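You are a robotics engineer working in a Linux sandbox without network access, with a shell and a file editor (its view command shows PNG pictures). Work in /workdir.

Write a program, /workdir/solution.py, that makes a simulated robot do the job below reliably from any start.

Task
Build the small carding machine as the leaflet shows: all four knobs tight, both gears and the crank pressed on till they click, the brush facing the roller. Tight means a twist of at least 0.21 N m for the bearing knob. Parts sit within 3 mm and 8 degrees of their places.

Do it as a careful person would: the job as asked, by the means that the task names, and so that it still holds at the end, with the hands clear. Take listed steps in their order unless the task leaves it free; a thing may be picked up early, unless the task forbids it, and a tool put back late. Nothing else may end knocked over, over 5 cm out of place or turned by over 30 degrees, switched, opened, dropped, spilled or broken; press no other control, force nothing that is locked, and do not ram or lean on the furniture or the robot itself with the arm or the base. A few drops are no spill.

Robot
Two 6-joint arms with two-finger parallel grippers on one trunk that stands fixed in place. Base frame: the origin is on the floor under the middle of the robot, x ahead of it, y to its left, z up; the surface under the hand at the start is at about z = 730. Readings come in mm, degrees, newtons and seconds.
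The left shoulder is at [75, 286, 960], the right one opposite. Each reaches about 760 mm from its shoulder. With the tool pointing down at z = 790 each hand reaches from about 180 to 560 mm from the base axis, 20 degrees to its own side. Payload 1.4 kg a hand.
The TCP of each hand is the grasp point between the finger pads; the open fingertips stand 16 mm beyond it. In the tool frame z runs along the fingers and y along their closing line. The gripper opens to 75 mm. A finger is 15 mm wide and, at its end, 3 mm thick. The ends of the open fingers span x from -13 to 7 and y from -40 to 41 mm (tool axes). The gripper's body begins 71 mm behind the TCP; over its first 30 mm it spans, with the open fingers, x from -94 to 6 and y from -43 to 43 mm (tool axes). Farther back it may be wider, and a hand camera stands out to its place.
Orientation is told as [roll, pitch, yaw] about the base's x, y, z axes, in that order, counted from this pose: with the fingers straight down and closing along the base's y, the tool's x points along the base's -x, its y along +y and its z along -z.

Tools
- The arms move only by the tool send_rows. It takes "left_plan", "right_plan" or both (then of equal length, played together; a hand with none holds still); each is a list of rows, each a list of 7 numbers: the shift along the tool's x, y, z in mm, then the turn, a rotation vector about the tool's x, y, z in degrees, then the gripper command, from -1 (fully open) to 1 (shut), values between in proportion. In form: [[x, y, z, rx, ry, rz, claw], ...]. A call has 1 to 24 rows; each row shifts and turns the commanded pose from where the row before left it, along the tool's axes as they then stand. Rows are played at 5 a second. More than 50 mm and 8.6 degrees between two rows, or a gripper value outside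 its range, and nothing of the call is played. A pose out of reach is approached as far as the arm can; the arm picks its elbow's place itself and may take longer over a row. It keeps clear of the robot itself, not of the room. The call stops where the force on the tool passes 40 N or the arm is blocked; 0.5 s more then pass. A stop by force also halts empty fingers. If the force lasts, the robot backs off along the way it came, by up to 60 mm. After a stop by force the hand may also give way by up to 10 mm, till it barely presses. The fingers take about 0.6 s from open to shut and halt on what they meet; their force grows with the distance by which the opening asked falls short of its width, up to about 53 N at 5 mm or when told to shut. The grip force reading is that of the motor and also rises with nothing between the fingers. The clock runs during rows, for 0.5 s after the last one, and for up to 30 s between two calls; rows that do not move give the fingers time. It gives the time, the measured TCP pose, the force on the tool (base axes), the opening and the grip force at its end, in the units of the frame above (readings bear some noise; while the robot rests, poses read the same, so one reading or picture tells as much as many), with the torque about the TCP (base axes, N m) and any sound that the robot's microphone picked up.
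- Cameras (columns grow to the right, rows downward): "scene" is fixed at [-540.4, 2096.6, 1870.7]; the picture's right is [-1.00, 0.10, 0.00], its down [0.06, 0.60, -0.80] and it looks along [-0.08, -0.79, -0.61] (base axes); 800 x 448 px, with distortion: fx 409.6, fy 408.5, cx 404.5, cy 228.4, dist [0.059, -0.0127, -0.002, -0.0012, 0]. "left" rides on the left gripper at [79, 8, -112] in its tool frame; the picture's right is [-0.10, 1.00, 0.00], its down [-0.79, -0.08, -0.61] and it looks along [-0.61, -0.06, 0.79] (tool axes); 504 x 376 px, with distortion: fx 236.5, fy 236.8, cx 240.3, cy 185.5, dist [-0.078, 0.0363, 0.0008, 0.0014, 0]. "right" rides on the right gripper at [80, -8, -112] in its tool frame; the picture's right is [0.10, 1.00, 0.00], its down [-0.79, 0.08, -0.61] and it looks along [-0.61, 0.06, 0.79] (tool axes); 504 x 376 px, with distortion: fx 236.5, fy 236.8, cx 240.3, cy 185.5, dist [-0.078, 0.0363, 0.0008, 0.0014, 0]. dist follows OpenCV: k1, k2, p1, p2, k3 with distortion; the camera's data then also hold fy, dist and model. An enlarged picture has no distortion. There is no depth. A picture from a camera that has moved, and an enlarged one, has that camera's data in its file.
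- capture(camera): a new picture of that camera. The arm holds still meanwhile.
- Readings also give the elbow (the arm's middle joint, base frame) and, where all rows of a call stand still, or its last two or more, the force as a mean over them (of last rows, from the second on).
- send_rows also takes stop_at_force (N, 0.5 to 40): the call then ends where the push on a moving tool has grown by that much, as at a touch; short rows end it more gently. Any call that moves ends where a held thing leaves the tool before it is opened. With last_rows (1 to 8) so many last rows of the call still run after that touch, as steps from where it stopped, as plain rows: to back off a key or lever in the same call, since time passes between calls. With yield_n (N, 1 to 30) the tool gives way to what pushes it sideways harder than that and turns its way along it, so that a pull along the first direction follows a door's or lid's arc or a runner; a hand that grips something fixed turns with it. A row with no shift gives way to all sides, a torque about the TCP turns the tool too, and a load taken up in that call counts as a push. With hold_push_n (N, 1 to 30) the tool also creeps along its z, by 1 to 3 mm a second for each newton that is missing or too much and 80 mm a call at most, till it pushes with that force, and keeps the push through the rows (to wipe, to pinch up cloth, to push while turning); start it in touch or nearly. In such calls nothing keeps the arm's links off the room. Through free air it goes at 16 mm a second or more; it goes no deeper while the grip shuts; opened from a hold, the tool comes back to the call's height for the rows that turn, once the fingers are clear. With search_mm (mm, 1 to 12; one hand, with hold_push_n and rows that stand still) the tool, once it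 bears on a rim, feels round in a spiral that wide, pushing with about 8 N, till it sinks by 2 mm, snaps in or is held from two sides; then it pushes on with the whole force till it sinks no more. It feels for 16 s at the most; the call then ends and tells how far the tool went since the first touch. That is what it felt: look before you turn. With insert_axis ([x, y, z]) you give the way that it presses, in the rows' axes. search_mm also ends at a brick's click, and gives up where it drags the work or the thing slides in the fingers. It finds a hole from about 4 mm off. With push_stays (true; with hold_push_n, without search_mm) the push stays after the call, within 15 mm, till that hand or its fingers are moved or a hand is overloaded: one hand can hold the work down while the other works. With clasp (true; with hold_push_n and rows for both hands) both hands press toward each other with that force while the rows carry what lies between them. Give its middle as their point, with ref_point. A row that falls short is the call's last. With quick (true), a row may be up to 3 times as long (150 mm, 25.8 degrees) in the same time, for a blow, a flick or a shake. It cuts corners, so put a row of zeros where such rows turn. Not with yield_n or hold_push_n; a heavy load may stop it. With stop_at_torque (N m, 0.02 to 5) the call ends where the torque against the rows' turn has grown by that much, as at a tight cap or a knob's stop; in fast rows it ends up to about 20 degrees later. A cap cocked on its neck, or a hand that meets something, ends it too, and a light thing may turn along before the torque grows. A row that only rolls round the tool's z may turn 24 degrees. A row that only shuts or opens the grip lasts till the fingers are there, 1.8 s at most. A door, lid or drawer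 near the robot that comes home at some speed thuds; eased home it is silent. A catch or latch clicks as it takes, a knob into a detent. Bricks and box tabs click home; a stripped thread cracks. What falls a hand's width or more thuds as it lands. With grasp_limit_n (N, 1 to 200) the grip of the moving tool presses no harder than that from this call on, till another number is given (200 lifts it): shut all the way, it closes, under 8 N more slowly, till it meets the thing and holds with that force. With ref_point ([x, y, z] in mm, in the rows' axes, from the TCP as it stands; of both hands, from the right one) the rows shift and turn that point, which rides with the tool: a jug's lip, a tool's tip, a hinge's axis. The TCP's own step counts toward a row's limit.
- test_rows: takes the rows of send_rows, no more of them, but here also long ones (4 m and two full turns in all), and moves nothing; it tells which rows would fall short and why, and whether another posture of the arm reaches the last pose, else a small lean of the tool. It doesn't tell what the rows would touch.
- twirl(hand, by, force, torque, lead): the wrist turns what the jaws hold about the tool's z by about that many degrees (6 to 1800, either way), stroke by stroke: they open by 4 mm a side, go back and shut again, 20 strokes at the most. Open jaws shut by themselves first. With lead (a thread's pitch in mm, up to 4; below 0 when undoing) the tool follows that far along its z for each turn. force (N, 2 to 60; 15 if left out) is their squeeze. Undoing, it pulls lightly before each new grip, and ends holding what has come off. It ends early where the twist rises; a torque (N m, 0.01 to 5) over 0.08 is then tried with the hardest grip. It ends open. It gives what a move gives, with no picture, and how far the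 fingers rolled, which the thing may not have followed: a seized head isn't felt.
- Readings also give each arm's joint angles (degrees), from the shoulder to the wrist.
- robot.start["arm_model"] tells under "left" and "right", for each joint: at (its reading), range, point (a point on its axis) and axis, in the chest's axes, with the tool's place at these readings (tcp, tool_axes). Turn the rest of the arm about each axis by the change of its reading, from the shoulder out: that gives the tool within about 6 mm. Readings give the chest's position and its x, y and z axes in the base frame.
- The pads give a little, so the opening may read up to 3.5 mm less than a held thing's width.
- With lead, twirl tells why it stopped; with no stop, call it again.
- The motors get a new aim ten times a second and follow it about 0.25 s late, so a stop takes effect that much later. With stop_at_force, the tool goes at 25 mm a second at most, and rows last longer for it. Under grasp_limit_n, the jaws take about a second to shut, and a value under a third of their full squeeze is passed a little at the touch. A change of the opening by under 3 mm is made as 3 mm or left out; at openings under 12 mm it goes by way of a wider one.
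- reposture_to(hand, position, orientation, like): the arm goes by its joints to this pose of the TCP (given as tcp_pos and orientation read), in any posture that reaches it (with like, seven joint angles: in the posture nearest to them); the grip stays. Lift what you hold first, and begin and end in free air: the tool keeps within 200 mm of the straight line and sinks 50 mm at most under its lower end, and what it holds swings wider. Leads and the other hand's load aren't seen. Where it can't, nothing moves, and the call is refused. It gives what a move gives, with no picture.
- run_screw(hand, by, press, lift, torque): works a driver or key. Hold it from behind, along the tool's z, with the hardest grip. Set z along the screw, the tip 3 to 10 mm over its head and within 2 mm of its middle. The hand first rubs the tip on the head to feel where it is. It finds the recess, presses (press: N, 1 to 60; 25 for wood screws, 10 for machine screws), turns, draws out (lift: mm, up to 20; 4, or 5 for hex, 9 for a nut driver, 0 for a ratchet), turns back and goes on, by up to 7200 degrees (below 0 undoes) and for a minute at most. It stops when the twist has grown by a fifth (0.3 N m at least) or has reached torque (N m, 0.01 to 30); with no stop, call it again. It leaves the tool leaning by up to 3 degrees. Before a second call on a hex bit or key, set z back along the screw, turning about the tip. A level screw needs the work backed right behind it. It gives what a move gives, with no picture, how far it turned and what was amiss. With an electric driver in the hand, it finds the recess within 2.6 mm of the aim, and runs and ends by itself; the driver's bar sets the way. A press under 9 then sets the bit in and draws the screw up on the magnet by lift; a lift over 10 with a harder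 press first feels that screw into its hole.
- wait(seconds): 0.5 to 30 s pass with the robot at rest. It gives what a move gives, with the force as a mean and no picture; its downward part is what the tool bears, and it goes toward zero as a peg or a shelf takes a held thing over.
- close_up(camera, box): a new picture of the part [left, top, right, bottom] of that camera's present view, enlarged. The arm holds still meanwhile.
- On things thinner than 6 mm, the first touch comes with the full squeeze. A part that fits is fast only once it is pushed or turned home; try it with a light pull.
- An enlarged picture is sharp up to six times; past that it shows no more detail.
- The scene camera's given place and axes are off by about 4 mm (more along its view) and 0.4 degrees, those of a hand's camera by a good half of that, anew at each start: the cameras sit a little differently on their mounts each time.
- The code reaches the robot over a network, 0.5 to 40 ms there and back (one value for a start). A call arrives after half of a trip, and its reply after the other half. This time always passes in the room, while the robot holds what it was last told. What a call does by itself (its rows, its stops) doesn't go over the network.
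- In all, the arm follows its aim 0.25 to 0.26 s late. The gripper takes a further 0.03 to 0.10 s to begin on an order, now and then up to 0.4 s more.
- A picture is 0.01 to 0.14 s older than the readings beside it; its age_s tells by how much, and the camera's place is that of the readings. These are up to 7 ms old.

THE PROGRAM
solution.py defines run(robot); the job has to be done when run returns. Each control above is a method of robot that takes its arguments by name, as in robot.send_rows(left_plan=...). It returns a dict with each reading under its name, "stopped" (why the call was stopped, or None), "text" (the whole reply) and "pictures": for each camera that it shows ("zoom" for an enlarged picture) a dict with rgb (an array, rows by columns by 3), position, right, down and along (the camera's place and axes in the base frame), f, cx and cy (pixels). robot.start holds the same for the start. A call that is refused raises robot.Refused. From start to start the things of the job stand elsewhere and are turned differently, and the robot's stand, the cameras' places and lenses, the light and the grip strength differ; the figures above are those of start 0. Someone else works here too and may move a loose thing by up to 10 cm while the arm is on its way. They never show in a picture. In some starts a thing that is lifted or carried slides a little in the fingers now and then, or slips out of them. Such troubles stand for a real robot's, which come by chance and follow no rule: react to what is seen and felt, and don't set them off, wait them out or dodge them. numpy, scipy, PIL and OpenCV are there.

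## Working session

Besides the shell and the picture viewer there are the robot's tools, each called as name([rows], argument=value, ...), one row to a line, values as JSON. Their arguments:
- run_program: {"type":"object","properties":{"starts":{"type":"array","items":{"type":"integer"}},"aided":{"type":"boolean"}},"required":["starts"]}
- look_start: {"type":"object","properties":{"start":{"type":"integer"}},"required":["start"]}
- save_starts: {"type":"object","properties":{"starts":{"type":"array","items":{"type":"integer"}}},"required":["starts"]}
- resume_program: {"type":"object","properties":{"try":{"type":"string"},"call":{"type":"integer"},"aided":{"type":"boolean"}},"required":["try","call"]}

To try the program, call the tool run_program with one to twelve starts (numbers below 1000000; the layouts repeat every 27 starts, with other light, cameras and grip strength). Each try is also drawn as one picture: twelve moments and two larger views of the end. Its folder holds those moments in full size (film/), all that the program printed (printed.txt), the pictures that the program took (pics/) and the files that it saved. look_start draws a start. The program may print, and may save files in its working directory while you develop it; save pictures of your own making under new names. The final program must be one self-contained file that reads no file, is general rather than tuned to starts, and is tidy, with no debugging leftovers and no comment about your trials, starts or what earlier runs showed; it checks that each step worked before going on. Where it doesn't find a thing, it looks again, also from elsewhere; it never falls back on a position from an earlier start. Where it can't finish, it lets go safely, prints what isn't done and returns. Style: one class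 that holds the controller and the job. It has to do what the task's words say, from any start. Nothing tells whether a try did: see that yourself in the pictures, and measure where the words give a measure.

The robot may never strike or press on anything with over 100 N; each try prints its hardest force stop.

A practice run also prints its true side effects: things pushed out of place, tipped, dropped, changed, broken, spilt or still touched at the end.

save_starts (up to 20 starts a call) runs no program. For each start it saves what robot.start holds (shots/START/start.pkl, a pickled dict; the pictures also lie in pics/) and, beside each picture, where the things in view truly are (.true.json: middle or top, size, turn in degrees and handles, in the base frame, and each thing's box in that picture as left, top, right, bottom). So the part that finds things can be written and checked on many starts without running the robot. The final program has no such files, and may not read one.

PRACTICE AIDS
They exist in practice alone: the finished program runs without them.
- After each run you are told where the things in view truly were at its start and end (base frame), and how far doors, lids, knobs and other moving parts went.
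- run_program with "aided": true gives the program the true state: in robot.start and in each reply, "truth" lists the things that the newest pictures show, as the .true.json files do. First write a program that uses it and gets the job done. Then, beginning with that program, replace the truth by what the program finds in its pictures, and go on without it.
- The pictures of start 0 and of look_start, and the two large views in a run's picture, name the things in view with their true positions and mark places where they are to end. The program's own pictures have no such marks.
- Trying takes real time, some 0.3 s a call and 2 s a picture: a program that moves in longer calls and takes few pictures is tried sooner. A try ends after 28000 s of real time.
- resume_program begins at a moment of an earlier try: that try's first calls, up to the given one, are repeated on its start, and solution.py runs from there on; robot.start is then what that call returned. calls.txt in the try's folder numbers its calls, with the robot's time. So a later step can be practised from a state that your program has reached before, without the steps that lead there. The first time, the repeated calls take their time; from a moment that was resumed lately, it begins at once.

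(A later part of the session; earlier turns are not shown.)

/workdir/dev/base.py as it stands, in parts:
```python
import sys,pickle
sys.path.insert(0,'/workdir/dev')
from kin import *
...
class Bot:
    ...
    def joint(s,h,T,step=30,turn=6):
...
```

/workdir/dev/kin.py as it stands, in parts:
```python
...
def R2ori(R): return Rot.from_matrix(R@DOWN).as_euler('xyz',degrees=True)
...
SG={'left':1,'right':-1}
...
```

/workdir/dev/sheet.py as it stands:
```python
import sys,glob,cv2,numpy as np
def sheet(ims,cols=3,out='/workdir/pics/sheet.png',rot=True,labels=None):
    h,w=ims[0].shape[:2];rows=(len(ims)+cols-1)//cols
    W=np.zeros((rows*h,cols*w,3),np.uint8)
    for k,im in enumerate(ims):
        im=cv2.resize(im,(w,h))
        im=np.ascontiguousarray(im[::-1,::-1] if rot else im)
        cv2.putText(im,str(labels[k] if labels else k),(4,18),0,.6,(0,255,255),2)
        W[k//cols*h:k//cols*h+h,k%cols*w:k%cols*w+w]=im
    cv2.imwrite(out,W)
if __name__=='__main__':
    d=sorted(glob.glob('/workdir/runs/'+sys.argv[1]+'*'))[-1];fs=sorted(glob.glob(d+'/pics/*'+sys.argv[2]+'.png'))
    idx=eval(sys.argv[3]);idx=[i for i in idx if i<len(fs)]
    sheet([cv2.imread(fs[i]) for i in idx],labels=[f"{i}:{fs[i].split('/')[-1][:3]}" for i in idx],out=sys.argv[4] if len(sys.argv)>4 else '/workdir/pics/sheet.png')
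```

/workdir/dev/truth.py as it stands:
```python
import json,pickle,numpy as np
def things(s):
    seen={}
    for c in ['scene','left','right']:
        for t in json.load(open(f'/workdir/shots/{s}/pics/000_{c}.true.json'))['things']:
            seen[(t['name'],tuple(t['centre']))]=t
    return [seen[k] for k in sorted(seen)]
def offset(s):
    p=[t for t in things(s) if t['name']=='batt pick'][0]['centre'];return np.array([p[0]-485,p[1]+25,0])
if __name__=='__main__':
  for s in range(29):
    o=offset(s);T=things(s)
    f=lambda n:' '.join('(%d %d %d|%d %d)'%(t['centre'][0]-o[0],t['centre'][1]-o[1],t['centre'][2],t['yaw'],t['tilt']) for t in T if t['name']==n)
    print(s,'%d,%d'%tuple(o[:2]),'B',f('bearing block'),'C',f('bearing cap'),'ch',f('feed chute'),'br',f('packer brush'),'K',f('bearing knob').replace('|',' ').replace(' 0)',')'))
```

View /workdir/pics/sheet.png

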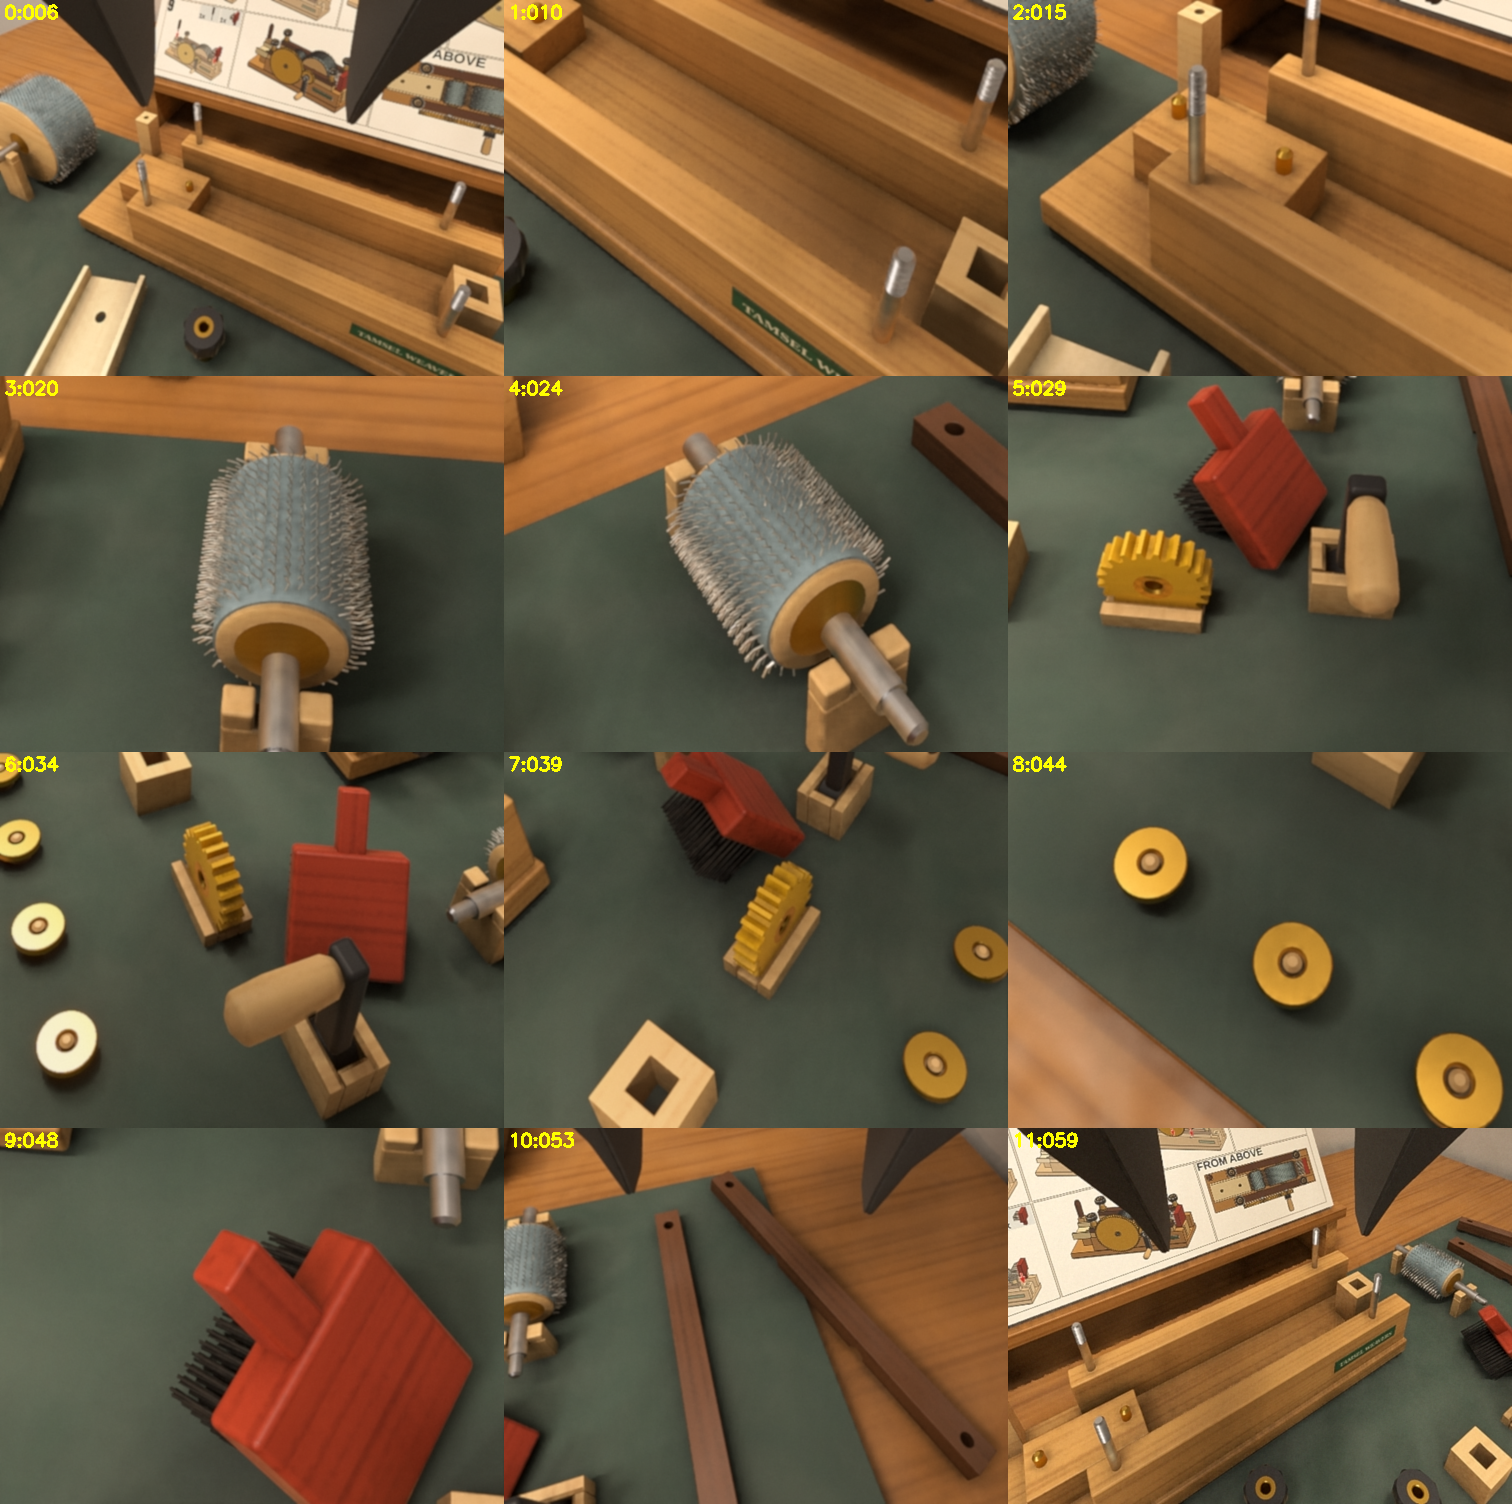

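```bash
cd /workdir; python3 dev/sheet.py 008 zoom 'range(11,20)'; cat shots/0/pics/000_right.json; cat runs/008_start4/pics/006_zoom.json; tail -5 runs/008_start4/calls.txt
```

```text
{"position": [245.0, -232.7, 1125.8], "right": [-0.0959, 0.9954, 0.0012], "down": [0.7957, 0.0759, 0.601], "along": [0.5981, 0.0585, -0.7992], "f": 236.5, "cx": 240.3, "cy": 185.5, "fy": 236.8, "dist": [-0.078, 0.0363, 0.0008, 0.0014, 0], "model": "radial", "age_s": 0.045}{"position": [292.5, -97.3, 1062.2], "right": [-0.4296, 0.9024, -0.0325], "down": [0.4696, 0.2541, 0.8455], "along": [0.7712, 0.348, -0.533], "f": 379.0, "cx": 261.9, "cy": 311.2, "age_s": 0.025}78 82.3 s close_up
79 85.0 s send_rows
80 86.6 s wait
81 86.6 s capture
82 86.6 s close_up
```

View /workdir/pics/sheet.png

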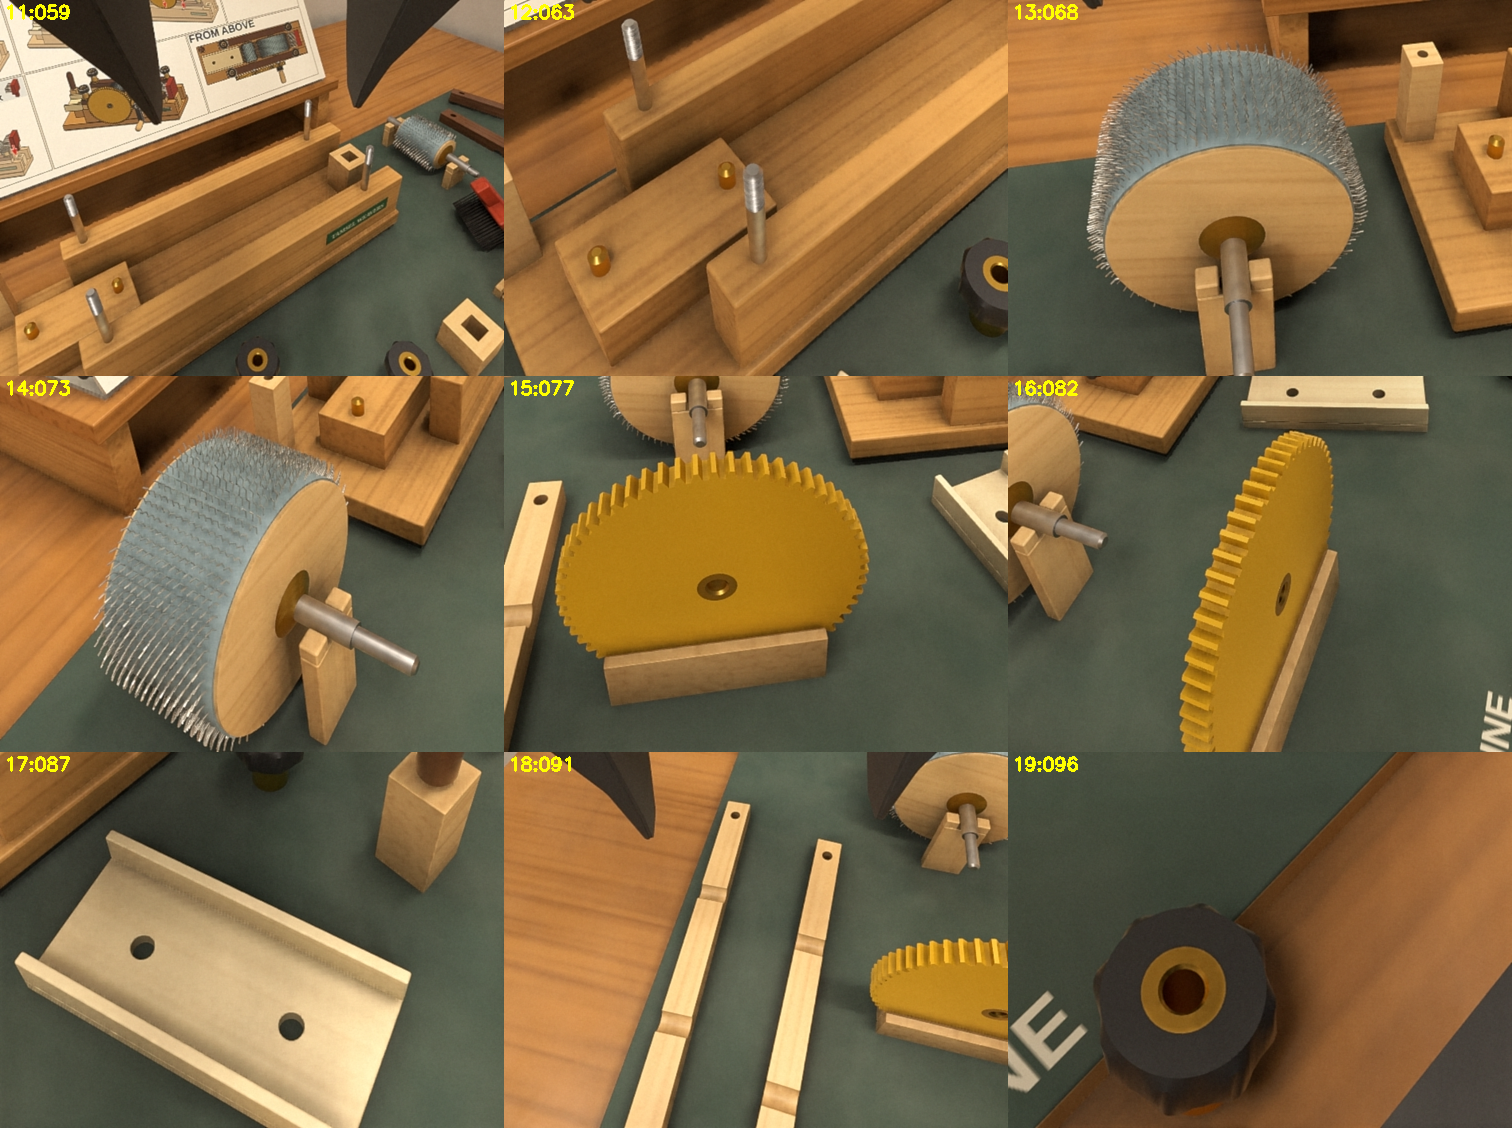

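```bash
cd /workdir; cat > /tmp/a.py <<'E'
import sys;sys.path.insert(0,'dev')
from base import *
from truth import *
from sheet import sheet
ims=[]
for s in range(0,29):
    st=pickle.load(open(f'shots/{s}/start.pkl','rb'));o=offset(s);out=[]
    for h in SG:
        im=st['pictures'][h]['rgb'].astype(float)
        m=(im[...,1]>im[...,0]*.98)&(im[...,1]>im[...,2])&(im[...,1]>35)&(im[...,1]<150)
        out.append((np.median(im[m],0),m.mean().round(2)))
        if s in (1,3,6,9,14,18): ims.append(st['pictures'][h]['rgb'][...,::-1])
    print(s,o[:2],out,st['left_tcp_pos'],st['right_tcp_pos'])
sheet(ims,4)
print(st.keys()); print(st['pictures']['left'].keys())
E
python3 /tmp/a.py; ls -l --time-style=full-iso runs/008_start4 runs/008_start4/pics | awk '{print $7,$9}' | sed -n '2,12p;$p'; nproc
```

```text
0 [0. 0.] [(array([ 89., 100.,  87.]), np.float64(0.12)), (array([ 95., 105.,  91.]), np.float64(0.16))] [265.0, 64.5, 1005.8] [322.6, -224.7, 1012.0]
1 [-150.  150.] [(array([86., 98., 84.]), np.float64(0.36)), (array([ 99., 103.,  87.]), np.float64(0.25))] [293.7, 158.0, 976.1] [264.6, -67.6, 975.5]
2 [0. 0.] [(array([ 97., 108.,  91.]), np.float64(0.08)), (array([102., 109.,  90.]), np.float64(0.18))] [285.3, 429.3, 1007.4] [339.9, -199.4, 975.7]
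3 [-150.   50.] [(array([ 89., 100.,  85.]), np.float64(0.31)), (array([81., 87., 72.]), np.float64(0.32))] [308.4, 125.2, 976.2] [304.1, -136.4, 975.7]
4 [-150.    0.] [(array([86., 92., 74.]), np.float64(0.25)), (array([91., 96., 78.]), np.float64(0.24))] [264.9, 62.9, 976.3] [298.7, -256.8, 1031.4]
5 [-50. 100.] [(array([118., 128., 108.]), np.float64(0.24)), (array([120., 123., 101.]), np.float64(0.08))] [363.4, 208.8, 975.6] [282.8, -431.2, 973.2]
6 [-100.  150.] [(array([86., 97., 87.]), np.float64(0.39)), (array([ 93., 101.,  87.]), np.float64(0.2))] [320.5, 231.7, 975.9] [264.8, -66.3, 975.9]
7 [-150.   50.] [(array([84., 96., 83.]), np.float64(0.36)), (array([88., 99., 85.]), np.float64(0.32))] [312.2, 111.5, 975.2] [300.5, -142.8, 999.1]
8 [0. 0.] [(array([ 99., 110.,  93.]), np.float64(0.07)), (array([ 95., 104.,  83.]), np.float64(0.15))] [279.6, 436.8, 974.9] [328.5, -218.6, 975.7]
9 [-150.   50.] [(array([100., 105.,  90.]), np.float64(0.27)), (array([89., 98., 87.]), np.float64(0.34))] [301.6, 143.3, 976.1] [316.7, -106.9, 975.5]
10 [-150.    0.] [(array([100., 111.,  93.]), np.float64(0.26)), (array([92., 99., 83.]), np.float64(0.3))] [267.1, 55.2, 976.4] [331.9, -212.1, 975.7]
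11 [-150.    0.] [(array([87., 99., 86.]), np.float64(0.32)), (array([82., 92., 82.]), np.float64(0.45))] [270.0, 40.8, 976.4] [308.0, -246.5, 976.2]
12 [-100.  150.] [(array([105., 116., 101.]), np.float64(0.23)), (array([ 98., 108.,  95.]), np.float64(0.18))] [295.8, 154.3, 976.3] [264.0, -72.9, 977.3]
13 [-50. 100.] [(array([85., 87., 71.]), np.float64(0.13)), (array([102., 106.,  86.]), np.float64(0.08))] [274.3, 190.3, 1023.0] [277.8, -441.8, 974.6]
14 [-100.  150.] [(array([80., 86., 70.]), np.float64(0.23)), (array([81., 90., 76.]), np.float64(0.11))] [337.4, 314.0, 975.4] [301.8, -396.5, 974.5]
15 [-100.    0.] [(array([111., 121., 100.]), np.float64(0.19)), (array([114., 122., 100.]), np.float64(0.21))] [271.7, 35.5, 976.4] [341.5, -366.9, 975.6]
16 [-150.    0.] [(array([90., 96., 77.]), np.float64(0.24)), (array([ 94., 102.,  83.]), np.float64(0.24))] [265.0, 67.5, 976.0] [303.2, -251.6, 1013.8]
17 [-100.  150.] [(array([104., 109.,  92.]), np.float64(0.23)), (array([109., 120., 111.]), np.float64(0.1))] [317.0, 236.1, 975.9] [289.3, -422.9, 1015.7]
18 [ 50. 150.] [(array([114., 126., 104.]), np.float64(0.1)), (array([102., 115.,  99.]), np.float64(0.07))] [301.1, 141.9, 976.1] [267.1, -453.0, 1005.9]
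19 [-50. 200.] [(array([ 99., 110.,  95.]), np.float64(0.14)), (array([101., 112.,  95.]), np.float64(0.16))] [292.7, 341.1, 1020.0] [272.0, -27.2, 975.2]
20 [ 0. 50.] [(array([79., 88., 73.]), np.float64(0.08)), (array([88., 99., 86.]), np.float64(0.23))] [270.0, 451.3, 1027.8] [341.7, -197.7, 975.6]
21 [-100.  150.] [(array([83., 90., 75.]), np.float64(0.28)), (array([80., 86., 71.]), np.float64(0.24))] [361.6, 221.6, 975.9] [319.1, -94.7, 975.2]
22 [-150.   50.] [(array([75., 84., 75.]), np.float64(0.31)), (array([82., 94., 87.]), np.float64(0.31))] [317.1, 104.8, 976.5] [310.9, -119.5, 975.7]
23 [-150.    0.] [(array([82., 88., 73.]), np.float64(0.26)), (array([85., 92., 76.]), np.float64(0.31))] [266.6, 61.0, 976.3] [340.1, -201.4, 975.7]
24 [-50.  50.] [(array([103., 113.,  93.]), np.float64(0.08)), (array([101., 110.,  91.]), np.float64(0.17))] [273.0, 445.5, 974.7] [300.4, -142.9, 1017.0]
25 [-150.  100.] [(array([86., 98., 84.]), np.float64(0.36)), (array([77., 85., 74.]), np.float64(0.29))] [307.5, 125.4, 976.0] [307.7, -127.4, 975.9]
26 [-150.  150.] [(array([87., 94., 75.]), np.float64(0.29)), (array([ 91., 100.,  75.]), np.float64(0.15))] [314.1, 297.3, 976.2] [302.8, -390.5, 973.6]
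27 [0. 0.] [(array([122., 128., 107.]), np.float64(0.08)), (array([106., 118., 103.]), np.float64(0.17))] [262.6, 74.2, 1004.9] [296.4, -149.9, 1016.3]
28 [-150.  150.] [(array([82., 89., 76.]), np.float64(0.31)), (array([ 92., 100.,  85.]), np.float64(0.27))] [327.0, 222.4, 976.0] [267.6, -56.3, 975.5]
dict_keys(['stopped', 'text', 'time_s', 'left_tcp_pos', 'left_orientation', 'left_ft_force', 'left_moment', 'left_width', 'left_finger_force', 'left_joint angles', 'left_elbow', 'right_tcp_pos', 'right_orientation', 'right_ft_force', 'right_moment', 'right_width', 'right_finger_force', 'right_joint angles', 'right_elbow', 'chest position', 'chest axes', 'head pan, tilt', 'pictures', 'arm_model'])
dict_keys(['position', 'right', 'down', 'along', 'f', 'cx', 'cy', 'fy', 'dist', 'model', 'age_s', 'rgb'])
 
00:00:00.000000000 calls.txt
22:56:14.705213090 film
00:00:00.000000000 film.png
22:56:10.071140316 pics
22:56:10.077213288 printed.txt
22:56:10.093213287 shots.pkl
22:55:30.550443633 solution.py
 
 
 
00:00:00.000000000 096_zoom.png
2
```

View /workdir/pics/sheet.png

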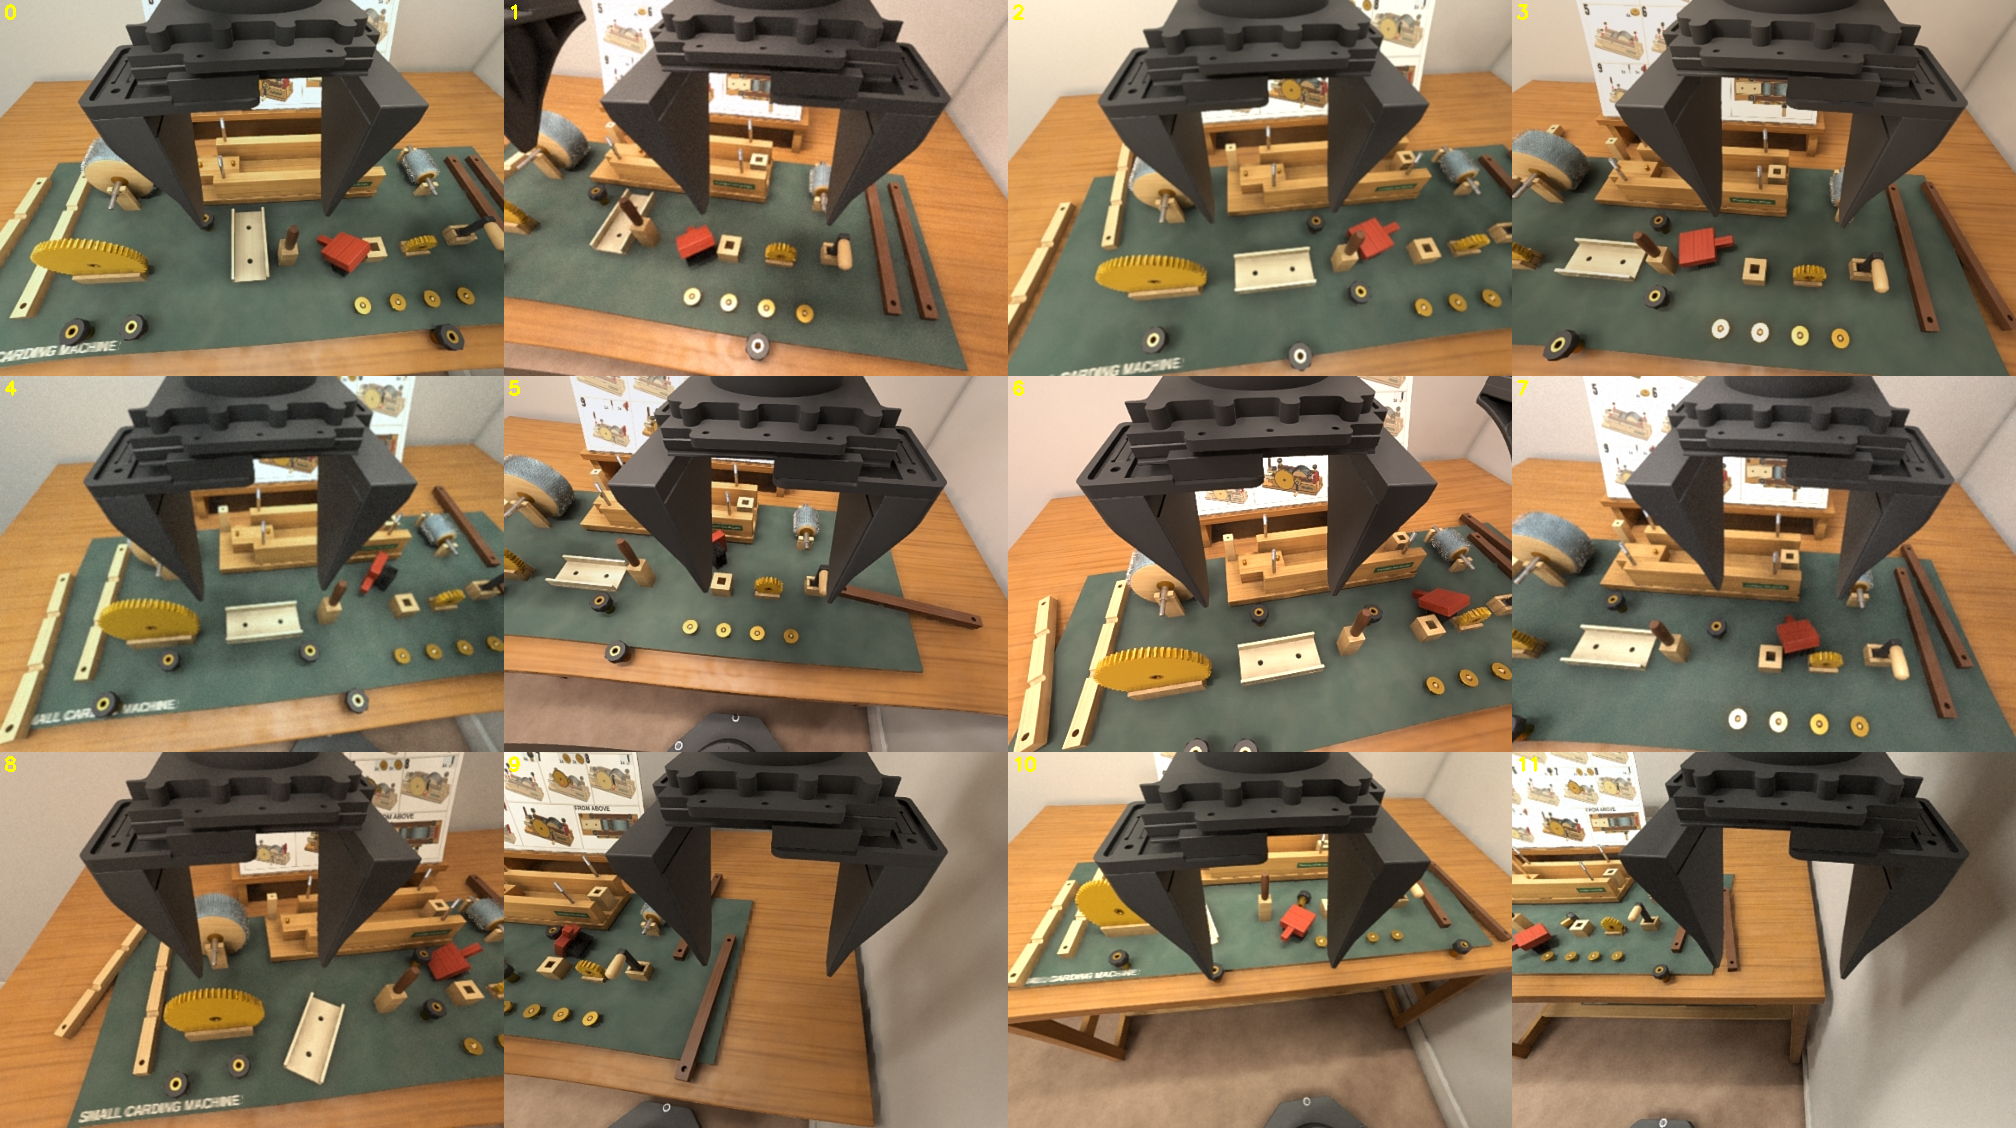

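```bash
mkdir -p /workdir/dev/src; cd /workdir/dev/src; cat > a_geometry.py <<'E'
"""Builds the small carding machine with two arms and their hand cameras.

Every thing on the bench is described by boxes and rods. A Kalman filter fits their edges to the
pictures, and so keeps both the places of the things and the errors of the arms' readings up to date.
Grips and paths are chosen against the same shapes. Lengths are in mm, angles in degrees.
"""
import copy
import itertools
from types import SimpleNamespace

import cv2
import numpy as np
from scipy.ndimage import gaussian_filter1d, maximum_filter1d
from scipy.spatial.transform import Rotation

X, Y, Z = np.eye(3)
DOWN = np.diag([-1.0, 1.0, -1.0])


# ---------------------------------------------------------------- poses

def spin(axis, degrees):
    """Rotation matrices about coordinate axis 0, 1 or 2."""
    angle = np.radians(degrees)
    i, j = (axis + 1) % 3, (axis + 2) % 3
    R = np.zeros(np.shape(angle) + (3, 3))
    R[..., axis, axis] = 1
    R[..., i, i] = R[..., j, j] = np.cos(angle)
    R[..., j, i] = np.sin(angle)
    R[..., i, j] = -np.sin(angle)
    return R


def pose(p=(0, 0, 0), R=np.eye(3)):
    T = np.zeros(np.broadcast_shapes(np.shape(p)[:-1], np.shape(R)[:-2]) + (4, 4))
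    T[..., :3, :3], T[..., :3, 3], T[..., 3, 3] = R, p, 1
    return T


def inverse(T):
    R = np.swapaxes(T[..., :3, :3], -1, -2)
    return pose(-(R @ T[..., :3, 3:])[..., 0], R)


def carry(T, points):
    """Points (n, 3) moved by one pose or by a stack of poses."""
    return np.asarray(points, float) @ np.swapaxes(T[..., :3, :3], -1, -2) + T[..., None, :3, 3]


def turning(vector):
    return Rotation.from_rotvec(vector, degrees=True).as_matrix()


def nudged(T, change):
    """The pose shifted by change[:3] and turned about its own origin by change[3:]."""
    change = np.asarray(change, float)
    return pose(T[..., :3, 3] + change[..., :3], turning(change[..., 3:]) @ T[..., :3, :3])


def shifted(T, shift):
    return pose(T[..., :3, 3] + shift, T[..., :3, :3])


def difference(A, B):
    """The change that nudges pose A into pose B."""
    turn = Rotation.from_matrix(B[..., :3, :3] @ np.swapaxes(A[..., :3, :3], -1, -2))
    return np.concatenate([B[..., :3, 3] - A[..., :3, 3], turn.as_rotvec(degrees=True)], -1)


def length(v):
    return np.sqrt((np.asarray(v) ** 2).sum(-1))


def unit(v):
    return v / np.maximum(length(v), 1e-9)[..., None]


def grid(*values):
    return [g.ravel() for g in np.meshgrid(*values, indexing='ij')]


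def twists(origin, axes=np.eye(3)):
    """Columns: motion at the base origin for unit shifts along, then unit turns about, the axes."""
    turns = np.radians(axes.T)
    return np.block([[axes, np.cross(origin, turns).T], [np.zeros((3, 3)), turns.T]])


# ---------------------------------------------------------------- arms

SIDE = {'left': 1, 'right': -1}
OTHER = {'left': 'right', 'right': 'left'}
JOINT_LOW = np.array([-148, -88, 2, -88, 2, -118.0])
JOINT_HIGH = np.array([173, 118, 175, 88, 178, 118.0])
SHOULDER = np.array([60, 300, 960.0])
SHOULDER_OUT, UPPER_ARM, FOREARM, WRIST = 20, 264, np.array([245, 0, 60.0]), 74
WRIST_TO_TCP = np.array([44, 0, 166.3])
FULL_OPENING = 75


def forward(hand, q):
    """Tool poses for joint angles (..., 6), with a point on each joint's axis and those axes."""
    side, q = SIDE[hand], np.moveaxis(np.asarray(q, float), -1, 0)
    swing = spin(2, -side * q[0])
    upper = swing @ spin(1, q[1])
    fore = upper @ spin(1, q[2] - 90)
    pitch = fore @ spin(1, q[3])
    yaw = pitch @ spin(2, side * (q[4] - 90))
    R = yaw @ spin(0, -side * q[5]) @ spin(1, 90)
    base = SHOULDER * [1, side, 1] + 0 * swing[..., 0]
    shoulder = base + SHOULDER_OUT * swing[..., 0]
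    elbow = shoulder + UPPER_ARM * upper[..., 2]
    wrist = elbow + fore @ FOREARM
    centre = wrist + WRIST * pitch[..., 0]
    points = np.stack([base, shoulder, elbow, wrist, centre, centre], -2)
    across = swing[..., 1]
    axes = np.stack([-side * swing[..., 2], across, across, across, side * pitch[..., 2], -side * yaw[..., 0]], -2)
    return pose(centre + R @ WRIST_TO_TCP, R), points, axes


def backward(hand, T):
    """Joint angles for tool poses, and how much room (about mm) is left to the limits of the arm."""
    side, R = SIDE[hand], T[..., :3, :3]
    centre = T[..., :3, 3] - R @ WRIST_TO_TCP - SHOULDER * [1, side, 1]
    swing = np.degrees(np.arctan2(centre[..., 1], centre[..., 0]))
    M = spin(2, -swing) @ R @ spin(1, -90)
    pitch = np.arctan2(-M[..., 2, 0], M[..., 0, 0])
    yaw = np.degrees(np.arcsin(np.clip(M[..., 1, 0], -1, 1)))
    roll = np.degrees(np.arctan2(-M[..., 1, 2], M[..., 1, 1]))
    out = length(centre[..., :2]) - SHOULDER_OUT - WRIST * np.cos(pitch)
    up = centre[..., 2] + WRIST * np.sin(pitch)
    span, a, b = np.hypot(out, up), UPPER_ARM, length(FOREARM)
    lean = np.degrees(np.arctan2(out, up) - np.arccos(np.clip((a * a + span ** 2 - b * b) / (2 * a * span), -1, 1)))
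    bend = np.degrees(np.arccos(np.clip((span ** 2 - a * a - b * b) / (2 * a * b), -1, 1))
                      + np.arctan2(FOREARM[2], FOREARM[0]))
    q = np.stack([-side * swing, lean, bend, np.degrees(pitch) - lean - bend + 90, 90 + side * yaw, -side * roll], -1)
    free = np.minimum(q - JOINT_LOW, JOINT_HIGH - q) - [6, 6, 0, 6, 20, 6]
    return q, np.minimum(a + b - span, 4 * free.min(-1))


def weight_torques(hand, q):
    """Rough torque (N m) of the arm's own weight about each joint."""
    tool, points, axes = forward(hand, q)
    links = (points[..., 1:5, :] + points[..., 2:6, :]) / 2
    centres = np.concatenate([links, carry(tool, [[-35, 0, -90]])], -2)
    newtons = np.array([14, 10, 4.5, 4, 7.0])
    beyond = np.arange(5) >= np.arange(6)[:, None] - 1
    arms = ((centres[..., None, :, :] - points[..., None, :]) * (newtons * beyond)[..., None]).sum(-2)
    return (np.cross(arms, -Z) * axes).sum(-1) / 1000


def hand_outline(opening):
    """Convex pieces of a hand in its tool frame, as corner points."""
    finger = np.array([[7.5, 0, 17], [7.5, 4, 17], [-7.5, 0, 17], [-7.5, 4, 17], [8, 0, -66], [8, 27, -66],
                       [8, 25, -48], [-58, 0, -41], [-58, 20, -41], [-58, 0, -66]]) + [0, opening / 2 - 0.5, 0]
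    knuckle = np.array(list(itertools.product((-95, -50), (opening / 2 - 12, opening / 2 + 20), (-52, -66))))
    body = np.array(list(itertools.product((-95, 8), (-48, 48), (-62, -100))))
    return [finger, finger * [1, -1, 1], knuckle, knuckle * [1, -1, 1], body]


E
cat > b_shapes.py <<'E'
# ---------------------------------------------------------------- shapes

# Typical colour of each stuff beside a board of BOARD_COLOUR, and its spread in brightness and in hue.
STUFFS = {
    'board': ((78, 87, 74), 0.40, 0.05), 'bench': ((190, 125, 70), 0.35, 0.08), 'oak': ((195, 140, 75), 0.35, 0.09),
    'pale': ((215, 175, 115), 0.33, 0.09), 'cream': ((225, 205, 160), 0.25, 0.07), 'brown': ((100, 64, 46), 0.33, 0.08),
    'red': ((165, 62, 42), 0.35, 0.12), 'yellow': ((185, 138, 30), 0.30, 0.15), 'brass': ((190, 150, 60), 0.45, 0.30),
    'black': ((48, 45, 42), 0.45, 0.10), 'steel': ((145, 130, 112), 0.45, 0.16), 'card': ((120, 125, 118), 0.35, 0.10),
    'label': ((58, 72, 38), 0.40, 0.15), 'hole': ((70, 55, 40), 0.70, 0.35), 'any': ((110, 95, 75), 1.20, 0.60),
}
STUFF = {name: k for k, name in enumerate(STUFFS)}
BOARD_COLOUR = np.array([90, 100, 85.0])


def tones(rgb):
    """Brightness and two hues of colours, on a logarithmic scale."""
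    r, g, b = np.moveaxis(np.log(np.asarray(rgb, np.float32) + 10), -1, 0)
    return np.stack([(r + g + b) / 3, r - g, g - b], -1)


STUFF_TONE = tones([colour for colour, _, _ in STUFFS.values()])
STUFF_SPREAD = np.array([[bright, hue, 1.3 * hue] for _, bright, hue in STUFFS.values()], np.float32)


def mismatch(tone, stuff):
    return (((tone - STUFF_TONE[stuff]) / STUFF_SPREAD[stuff]) ** 2).sum(-1)


def box(stuff, x, y, z, fillet=0.8, sharp=1.0):
    """A box between the limits x, y, z; sharp tells how far its edges can be trusted (0: not drawn)."""
    low, high = np.array([x, y, z], float).T
    return SimpleNamespace(stuff=STUFF[stuff], axis=-1, low=low, high=high, fillet=fillet, sharp=sharp)


def rod(stuff, axis, centre, radius, ends, fillet=0.4, sharp=1.0):
    """A cylinder along a coordinate axis; centre holds the other two coordinates."""
    limits = [(c - radius, c + radius) for c in centre]
    limits.insert(axis, ends)
    shape = box(stuff, *limits, fillet, sharp)
    shape.axis = axis
    return shape


def mark(at):
    """Limits of a shape without thickness, such as a label or the mouth of a hole."""
    return at - 0.05, at + 0.05


def edge_samples(shape):
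    """Yields each edge as points, tangents, the normals of its two faces, and the radius it is rounded to."""
    middle, half = (shape.low + shape.high) / 2, (shape.high - shape.low) / 2
    flat = half.min() < 0.2
    fillet = 0 if flat else shape.fillet
    axes = np.eye(3)

    def along(a):
        count = int(np.clip(2 * half[a] / 0.8, 2, 200))
        return middle + np.outer(np.linspace(-1, 1, count) * max(half[a] - fillet - 0.6, 0.1), axes[a])

    if shape.axis < 0:
        for a, s, t in itertools.product(range(3), (-1, 1), (-1, 1)):
            i, j = (a + 1) % 3, (a + 2) % 3
            if half[a] < 1 or (half[i] < 0.2 and s < 0) or (half[j] < 0.2 and t < 0):
                continue
            m, n = s * axes[i], t * axes[j]
            points = along(a) + m * (half[i] - fillet) + n * (half[j] - fillet)
            if flat:
                m = n = m if half[j] < 0.2 else n
            yield points, axes[a], m, n, fillet
        return
    a, i, j = shape.axis, (shape.axis + 1) % 3, (shape.axis + 2) % 3
    angle = np.linspace(0, 2 * np.pi, int(np.clip(8 * half[i], 24, 200)), endpoint=False)
    outward = np.outer(np.cos(angle), axes[i]) + np.outer(np.sin(angle), axes[j])
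    for end in (1,) if flat else (1, -1):
        points = middle + outward * (half[i] - fillet) + end * axes[a] * (half[a] - fillet)
        yield points, np.cross(axes[a], outward), outward, outward if flat else end * axes[a], fillet
    if half[a] > 1:
        for way in (1, -1):
            yield along(a), way * axes[a], np.zeros(3), np.zeros(3), half[i]


def make_model(shapes, **traits):
    """Tables of a rigid thing's shapes and of the points along their edges."""
    model = SimpleNamespace(**traits)
    low, high = np.array([s.low for s in shapes]), np.array([s.high for s in shapes])
    model.middle, model.half = (low + high) / 2, (high - low) / 2
    model.stuff = np.array([s.stuff for s in shapes])
    model.round = np.array([(np.arange(3) != s.axis) & (s.axis >= 0) for s in shapes], float)
    model.radius = (model.half * model.round).max(1)
    model.solid = model.half.min(1) > 0.2
    model.centre, model.extent = (low.min(0) + high.max(0)) / 2, (high.max(0) - low.min(0)) / 2
    edges = [(k, s, *edge) for k, s in enumerate(shapes) if s.sharp for edge in edge_samples(s)]
    columns = []
    for number, (k, shape, points, tangent, m, n, radius) in enumerate(edges):
        step = length(points[1] - points[0])
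        vectors = [np.broadcast_to(v, points.shape) for v in (points, tangent, m, n)]
        numbers = (radius, step, shape.sharp, k, number, np.arange(len(points)))
        columns.append(vectors + [np.broadcast_to(v, len(points)) for v in numbers])
    names = 'point tangent first second radius step sharp shape edge place'.split()
    model.edges = {name: np.concatenate(column) for name, column in zip(names, zip(*columns))}
    return model


def cast(model, origin, rays):
    """For rays from one origin: how many ray lengths ahead each shape is entered (inf: missed)."""
    offset = origin - model.middle
    with np.errstate(all='ignore'):
        slope = 1 / np.where(np.abs(rays) < 1e-9, 1e-9, rays)[:, None]
        centre, spread = -offset * slope, model.half * np.abs(slope)
        enter, leave = (centre - spread).max(2), (centre + spread).min(2)
        a, b = rays ** 2 @ model.round.T, rays @ (offset * model.round).T
        root = np.sqrt(b * b - a * ((offset ** 2 * model.round).sum(1) - model.radius ** 2))
        enter = np.where(model.radius > 0, np.maximum(enter, (-b - root) / a), enter)
        leave = np.where(model.radius > 0, np.minimum(leave, (-b + root) / a), leave)
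        return np.where((enter < leave) & (enter > 0), enter, np.inf)


def distance(model, points):
    """Signed distance of points (n, 3) to the solid shapes of a model."""
    nearest = np.full(len(points), np.inf)
    for k in np.flatnonzero(model.solid):
        offset = points - model.middle[k]
        gap = np.abs(offset) - model.half[k]
        if model.radius[k]:
            gap = np.stack([length(offset * model.round[k]) - model.radius[k], gap[:, model.round[k].argmin()]], 1)
        nearest = np.minimum(nearest, length(np.maximum(gap, 0)) + np.minimum(gap.max(1), 0))
    return nearest


E
cat > c_kit.py <<'E'
# ---------------------------------------------------------------- the kit

def bench_shapes():
    """The board with its holders and what stands round it, from the middle of the board's top."""
    shapes = [
        box('board', (-165, 165), (-440, 440), (-9, 0)),
        box('bench', (-200, 600), (-570, 1000), (-45, -9), sharp=0),
        box('any', (198, 420), (-225, 238), (-9, 71), sharp=0),
        box('any', (206, 420), (-212, 212), (71, 130), sharp=0),
        box('any', (245, 420), (-212, 212), (130, 200), sharp=0),
        box('any', (290, 420), (-212, 212), (200, 340), sharp=0),
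        box('any', (-900, 600), (-700, -620), (-700, 900), sharp=0),
        box('pale', (-66, -44), (-6, 16), (0, 51)),
        box('pale', (-70, -40), (-128, -98), (0, 27)),
        box('hole', (-61, -49), (-119, -107), mark(27)),
        box('pale', (-54, -28), (-297, -263), (0, 22)),
    ]
    shapes += [box('pale', x, (209, 297), (0, 27)) for x in ((-77, -71), (-59, -53))]
    shapes += [box('pale', x, (-221, -180), (0, 9)) for x in ((-67, -61), (-49, -43))]
    for x, (y, z) in itertools.product(((50, 60), (128, 136)), ((257.5, 55), (-262.5, 25))):
        shapes.append(box('pale', x, (y - 13, y + 13), (0, z)))
        shapes += [box('pale', x, ends, (z, z + 7)) for ends in ((y - 13, y - 5), (y + 5, y + 13))]
    shapes += [rod('pale', 2, (-130, y), 7, (0, 8), sharp=0) for y in (-90, -140, -190, -240)]
    return shapes


def frame_shapes():
    """The machine's base, from the point on the board under the middle of its four studs."""
    shapes = [
        box('black', (-50, 50), (-148, 183), (0, 4), sharp=0),
        box('oak', (-52, 52), (-150, 185), (4, 20), fillet=2),
        box('oak', (-20, 20), (85, 160), (20, 48)),
        box('pale', (-14, 14), (-144, -116), (20, 62)),
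        box('hole', (-6, 6), (-136, -124), mark(62)),
        box('pale', (34.5, 50.5), (164.5, 180.5), (20, 74)),
        rod('hole', 2, (42.5, 172.5), 2.5, mark(74)),
        box('label', mark(-49), (-131, -59), (37.5, 50.5)),
    ]
    shapes += [box('oak', (x - 9, x + 9), (-148, 124), (20, 66)) for x in (-40, 40)]
    shapes += [rod('steel', 2, at, 3, (66, 113), fillet=1.5) for at in itertools.product((-40, 40), (-108, 108))]
    shapes += [rod('brass', 2, (0, y), 3.5, (48, 58), fillet=2) for y in (95, 150)]
    return shapes


def bar_shapes(stuff, height, notched):
    """A bearing block or cap from its middle, lying along y; notched is +1 for notches on top."""
    top = height / 2
    shapes = [box(stuff, (-9, 9), (-121, 121), (-top, top))]
    shapes += [rod('hole', 2, (0, y), 4, mark(z)) for y in (-108, 108) for z in (-top, top)]
    shapes += [box(stuff, (-9, 9), (y - 4.5, y + 4.5), mark(notched * top), sharp=0.5) for y in (-40.5, 40.5)]
    return shapes


def chute_shapes():
    shapes = [box('cream', (-26, 26), (-56, 56), (0, 4))]
    shapes += [box('cream', x, (-56, 56), (4, 20)) for x in ((-26, -22), (22, 26))]
    return shapes + [rod('hole', 2, (0, y), 4, mark(z)) for y in (-27.5, 27.5) for z in (0, 4)]


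def roller_shapes(radius, tip):
    """A roller from the middle of its drum, with the long end of its axle toward -x."""
    return [rod('card', 0, (0, 0), radius + 3, (-24, 24), sharp=0), rod('pale', 0, (0, 0), radius, (-26, 26)),
            rod('brass', 0, (0, 0), 13, mark(-26)), rod('steel', 0, (0, 0), 4, (-53.5, 52)),
            rod('steel', 0, (0, 0), 3, (-tip, -53.5), fillet=1)]


def gear_shapes(radius):
    shapes = [rod('yellow', 0, (0, 0), radius, (-5, 5), sharp=0.3)]
    for x in (-5, 5):
        shapes += [rod('brass', 0, (0, 0), 7, mark(x)), rod('hole', 0, (0, 0), 3.5, mark(1.02 * x))]
    return shapes


def crank_shapes():
    """The crank from the middle of its hub, with the arm up and the handle toward -x."""
    return [rod('black', 0, (0, 0), 10, (-5, 5)), box('black', (-5, 3), (-6, 6), (0, 62)),
            rod('pale', 0, (0, 55), 8, (-43, -6), fillet=3)]


def knob_shapes():
    return [rod('brass', 2, (0, 0), 7, (0, 19)), rod('black', 2, (0, 0), 13.5, (19, 33), sharp=0.4),
            rod('brass', 2, (0, 0), 6.5, mark(33)), rod('hole', 2, (0, 0), 3.5, mark(33.1))]


def washer_shapes():
    return [rod('brass', 2, (0, 0), 11, (0, 4))] + [rod('hole', 2, (0, 0), 4, mark(z)) for z in (0, 4)]


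def pick_shapes():
    """The batt pick from the lower end of its handle."""
    return [rod('brown', 2, (0, 0), 7.5, (0, 55), fillet=4), rod('steel', 2, (0, 0), 1.5, (-49, 0))]


def brush_shapes():
    """The brush from the root of its peg, with the bristles toward +y."""
    return [box('red', (-5, 5), (-5, 5), (-25, 0)), box('red', (-24, 24), (-6, 6), (0, 51)),
            box('black', (-20, 20), (6, 33), (8, 30), sharp=0.3)]


MODELS = {
    'bench': make_model(bench_shapes()),
    'frame': make_model(frame_shapes()),
    'block': make_model(bar_shapes('pale', 16, 1)),
    'cap': make_model(bar_shapes('brown', 14, -1)),
    'chute': make_model(chute_shapes()),
    'small roller': make_model(roller_shapes(19, 65)),
    'large roller': make_model(roller_shapes(49, 78)),
    'washer': make_model(washer_shapes()),
    'knob': make_model(knob_shapes()),
    'large gear': make_model(gear_shapes(60)),
    'small gear': make_model(gear_shapes(21)),
    'crank': make_model(crank_shapes()),
    'pick': make_model(pick_shapes()),
    'brush': make_model(brush_shapes()),
}

# Where the board's holders keep their parts.
HOLDERS = [('small roller', (90, -262.5, 29)), ('large roller', (90, 257.5, 59)), ('large gear', (-65, 253, 59)),
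           ('small gear', (-55, -201, 20)), ('crank', (-41, -280, 11)), ('pick', (-55, 5, 51))]
HOLDERS += [('washer', (-130, y, 8)) for y in (-90, -140, -190, -240)]


E
cat > d_state.py <<'E'
# ---------------------------------------------------------------- the controller and the job

# An arm's part of the filter state: joint offsets, joint play, joint flex per N m, camera mount.
OFFSET, PLAY, FLEX, MOUNT = (slice(k, k + 6) for k in range(0, 24, 6))
PLAY_DOUBT = np.array([0.3, 0.3, 0.3, 0.4, 0.5, 0.5])
ARM_DOUBT = np.r_[[3.0] * 6, PLAY_DOUBT, 0.01, 0.2, 0.3, 0.6, 0.6, 0.6, [2.0] * 3, [0.3] * 3]


class Trouble(Exception):
    """A step did not go as planned."""


class CardingMachineBuilder:
    def __init__(self, robot):
        self.robot = robot
        self.reading = robot.start
        self.random = np.random.default_rng(0)
        self.things = []
        self.cov = np.zeros((0, 0))
        self.arms = {}
        for hand in SIDE:
            lens = robot.start['pictures'][hand]
            read = self.read_pose(hand)
            self.arms[hand] = SimpleNamespace(
                slot=self.new_slot(ARM_DOUBT), errors=np.zeros(len(ARM_DOUBT)), lens=lens, gain=np.ones(3),
                mount=inverse(read) @ self.picture_pose(lens), aim=read, claw=-1.0, load=None,
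                joints=self.read_joints(hand))

    # ------------------------------------------------------------ what is believed

    def new_slot(self, doubt):
        start = len(self.cov)
        self.cov = np.pad(self.cov, (0, len(doubt)))
        self.cov[start:, start:] = np.diag(np.square(doubt))
        return slice(start, len(self.cov))

    def add_thing(self, kind, parent, local, doubt):
        """Enter a thing that rides on parent: a thing, a hand's name, or None for the room."""
        thing = SimpleNamespace(kind=kind, model=MODELS[kind], parent=parent, local=local, slot=self.new_slot(doubt),
                                lost=False, support=0.0)
        self.things.append(thing)
        return thing

    def believe(self, thing, parent, local, doubt):
        """Replace what is known of a thing's place."""
        thing.parent, thing.local, thing.lost = parent, local, False
        self.cov[thing.slot] = self.cov[:, thing.slot] = 0
        self.loosen(thing, doubt)

    def loosen(self, thing, doubt):
        self.cov[thing.slot, thing.slot] += np.diag(np.square(doubt))

    def read_pose(self, hand):
        R = Rotation.from_euler('xyz', self.reading[hand + '_orientation'], degrees=True).as_matrix()
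        return pose(self.reading[hand + '_tcp_pos'], R @ DOWN)

    def read_joints(self, hand):
        return np.delete(self.reading[hand + '_joint angles'], 2)

    def opening(self, hand):
        return self.reading[hand + '_width']

    @staticmethod
    def picture_pose(picture):
        u, _, vt = np.linalg.svd(np.column_stack([picture['right'], picture['down'], picture['along']]))
        return pose(picture['position'], u @ vt)

    def joint_error(self, hand, q):
        errors = self.arms[hand].errors
        return errors[OFFSET] + errors[PLAY] + errors[FLEX] * weight_torques(hand, q)

    def joints(self, hand):
        q = self.read_joints(hand)
        return q + self.joint_error(hand, q)

    def where(self, what):
        """The true pose of a thing or of a hand's tool."""
        if what is None:
            return np.eye(4)
        if isinstance(what, str):
            read, true = forward(what, [self.read_joints(what), self.joints(what)])[0]
            return true @ inverse(read) @ self.read_pose(what)
        return self.where(what.parent) @ what.local

    def sensitivity(self, what):
        """How a thing or a tool moves with each entry of the filter state, as twists."""
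        M = np.zeros((6, len(self.cov)))
        if isinstance(what, str):
            _, points, axes = forward(what, self.joints(what))
            each = np.radians(np.c_[np.cross(points, axes), axes]).T
            flex = each * weight_torques(what, self.read_joints(what))
            M[:, self.arms[what].slot] = np.c_[each, each, flex, np.zeros((6, 6))]
        elif what is not None:
            parent = self.where(what.parent)
            M = self.sensitivity(what.parent)
            M[:, what.slot] = twists((parent @ what.local)[:3, 3], parent[:3, :3])
        return M

    def camera(self, hand):
        arm = self.arms[hand]
        return self.where(hand) @ nudged(arm.mount, arm.errors[MOUNT])

    def camera_sensitivity(self, hand):
        M = self.sensitivity(hand)
        M[:, self.arms[hand].slot][:, MOUNT] = twists(self.camera(hand)[:3, 3], self.where(hand)[:3, :3])
        return M

    def correct(self, change):
        for arm in self.arms.values():
            arm.errors = arm.errors + change[arm.slot]
        for thing in self.things:
            if change[thing.slot].any():
                thing.local = nudged(thing.local, change[thing.slot])

    def snapshot(self):
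        return self.cov.copy(), [a.errors for a in self.arms.values()], [t.local for t in self.things]

    def restore(self, snapshot):
        self.cov = snapshot[0].copy()
        for arm, errors in zip(self.arms.values(), snapshot[1]):
            arm.errors = errors
        for thing, local in zip(self.things, snapshot[2]):
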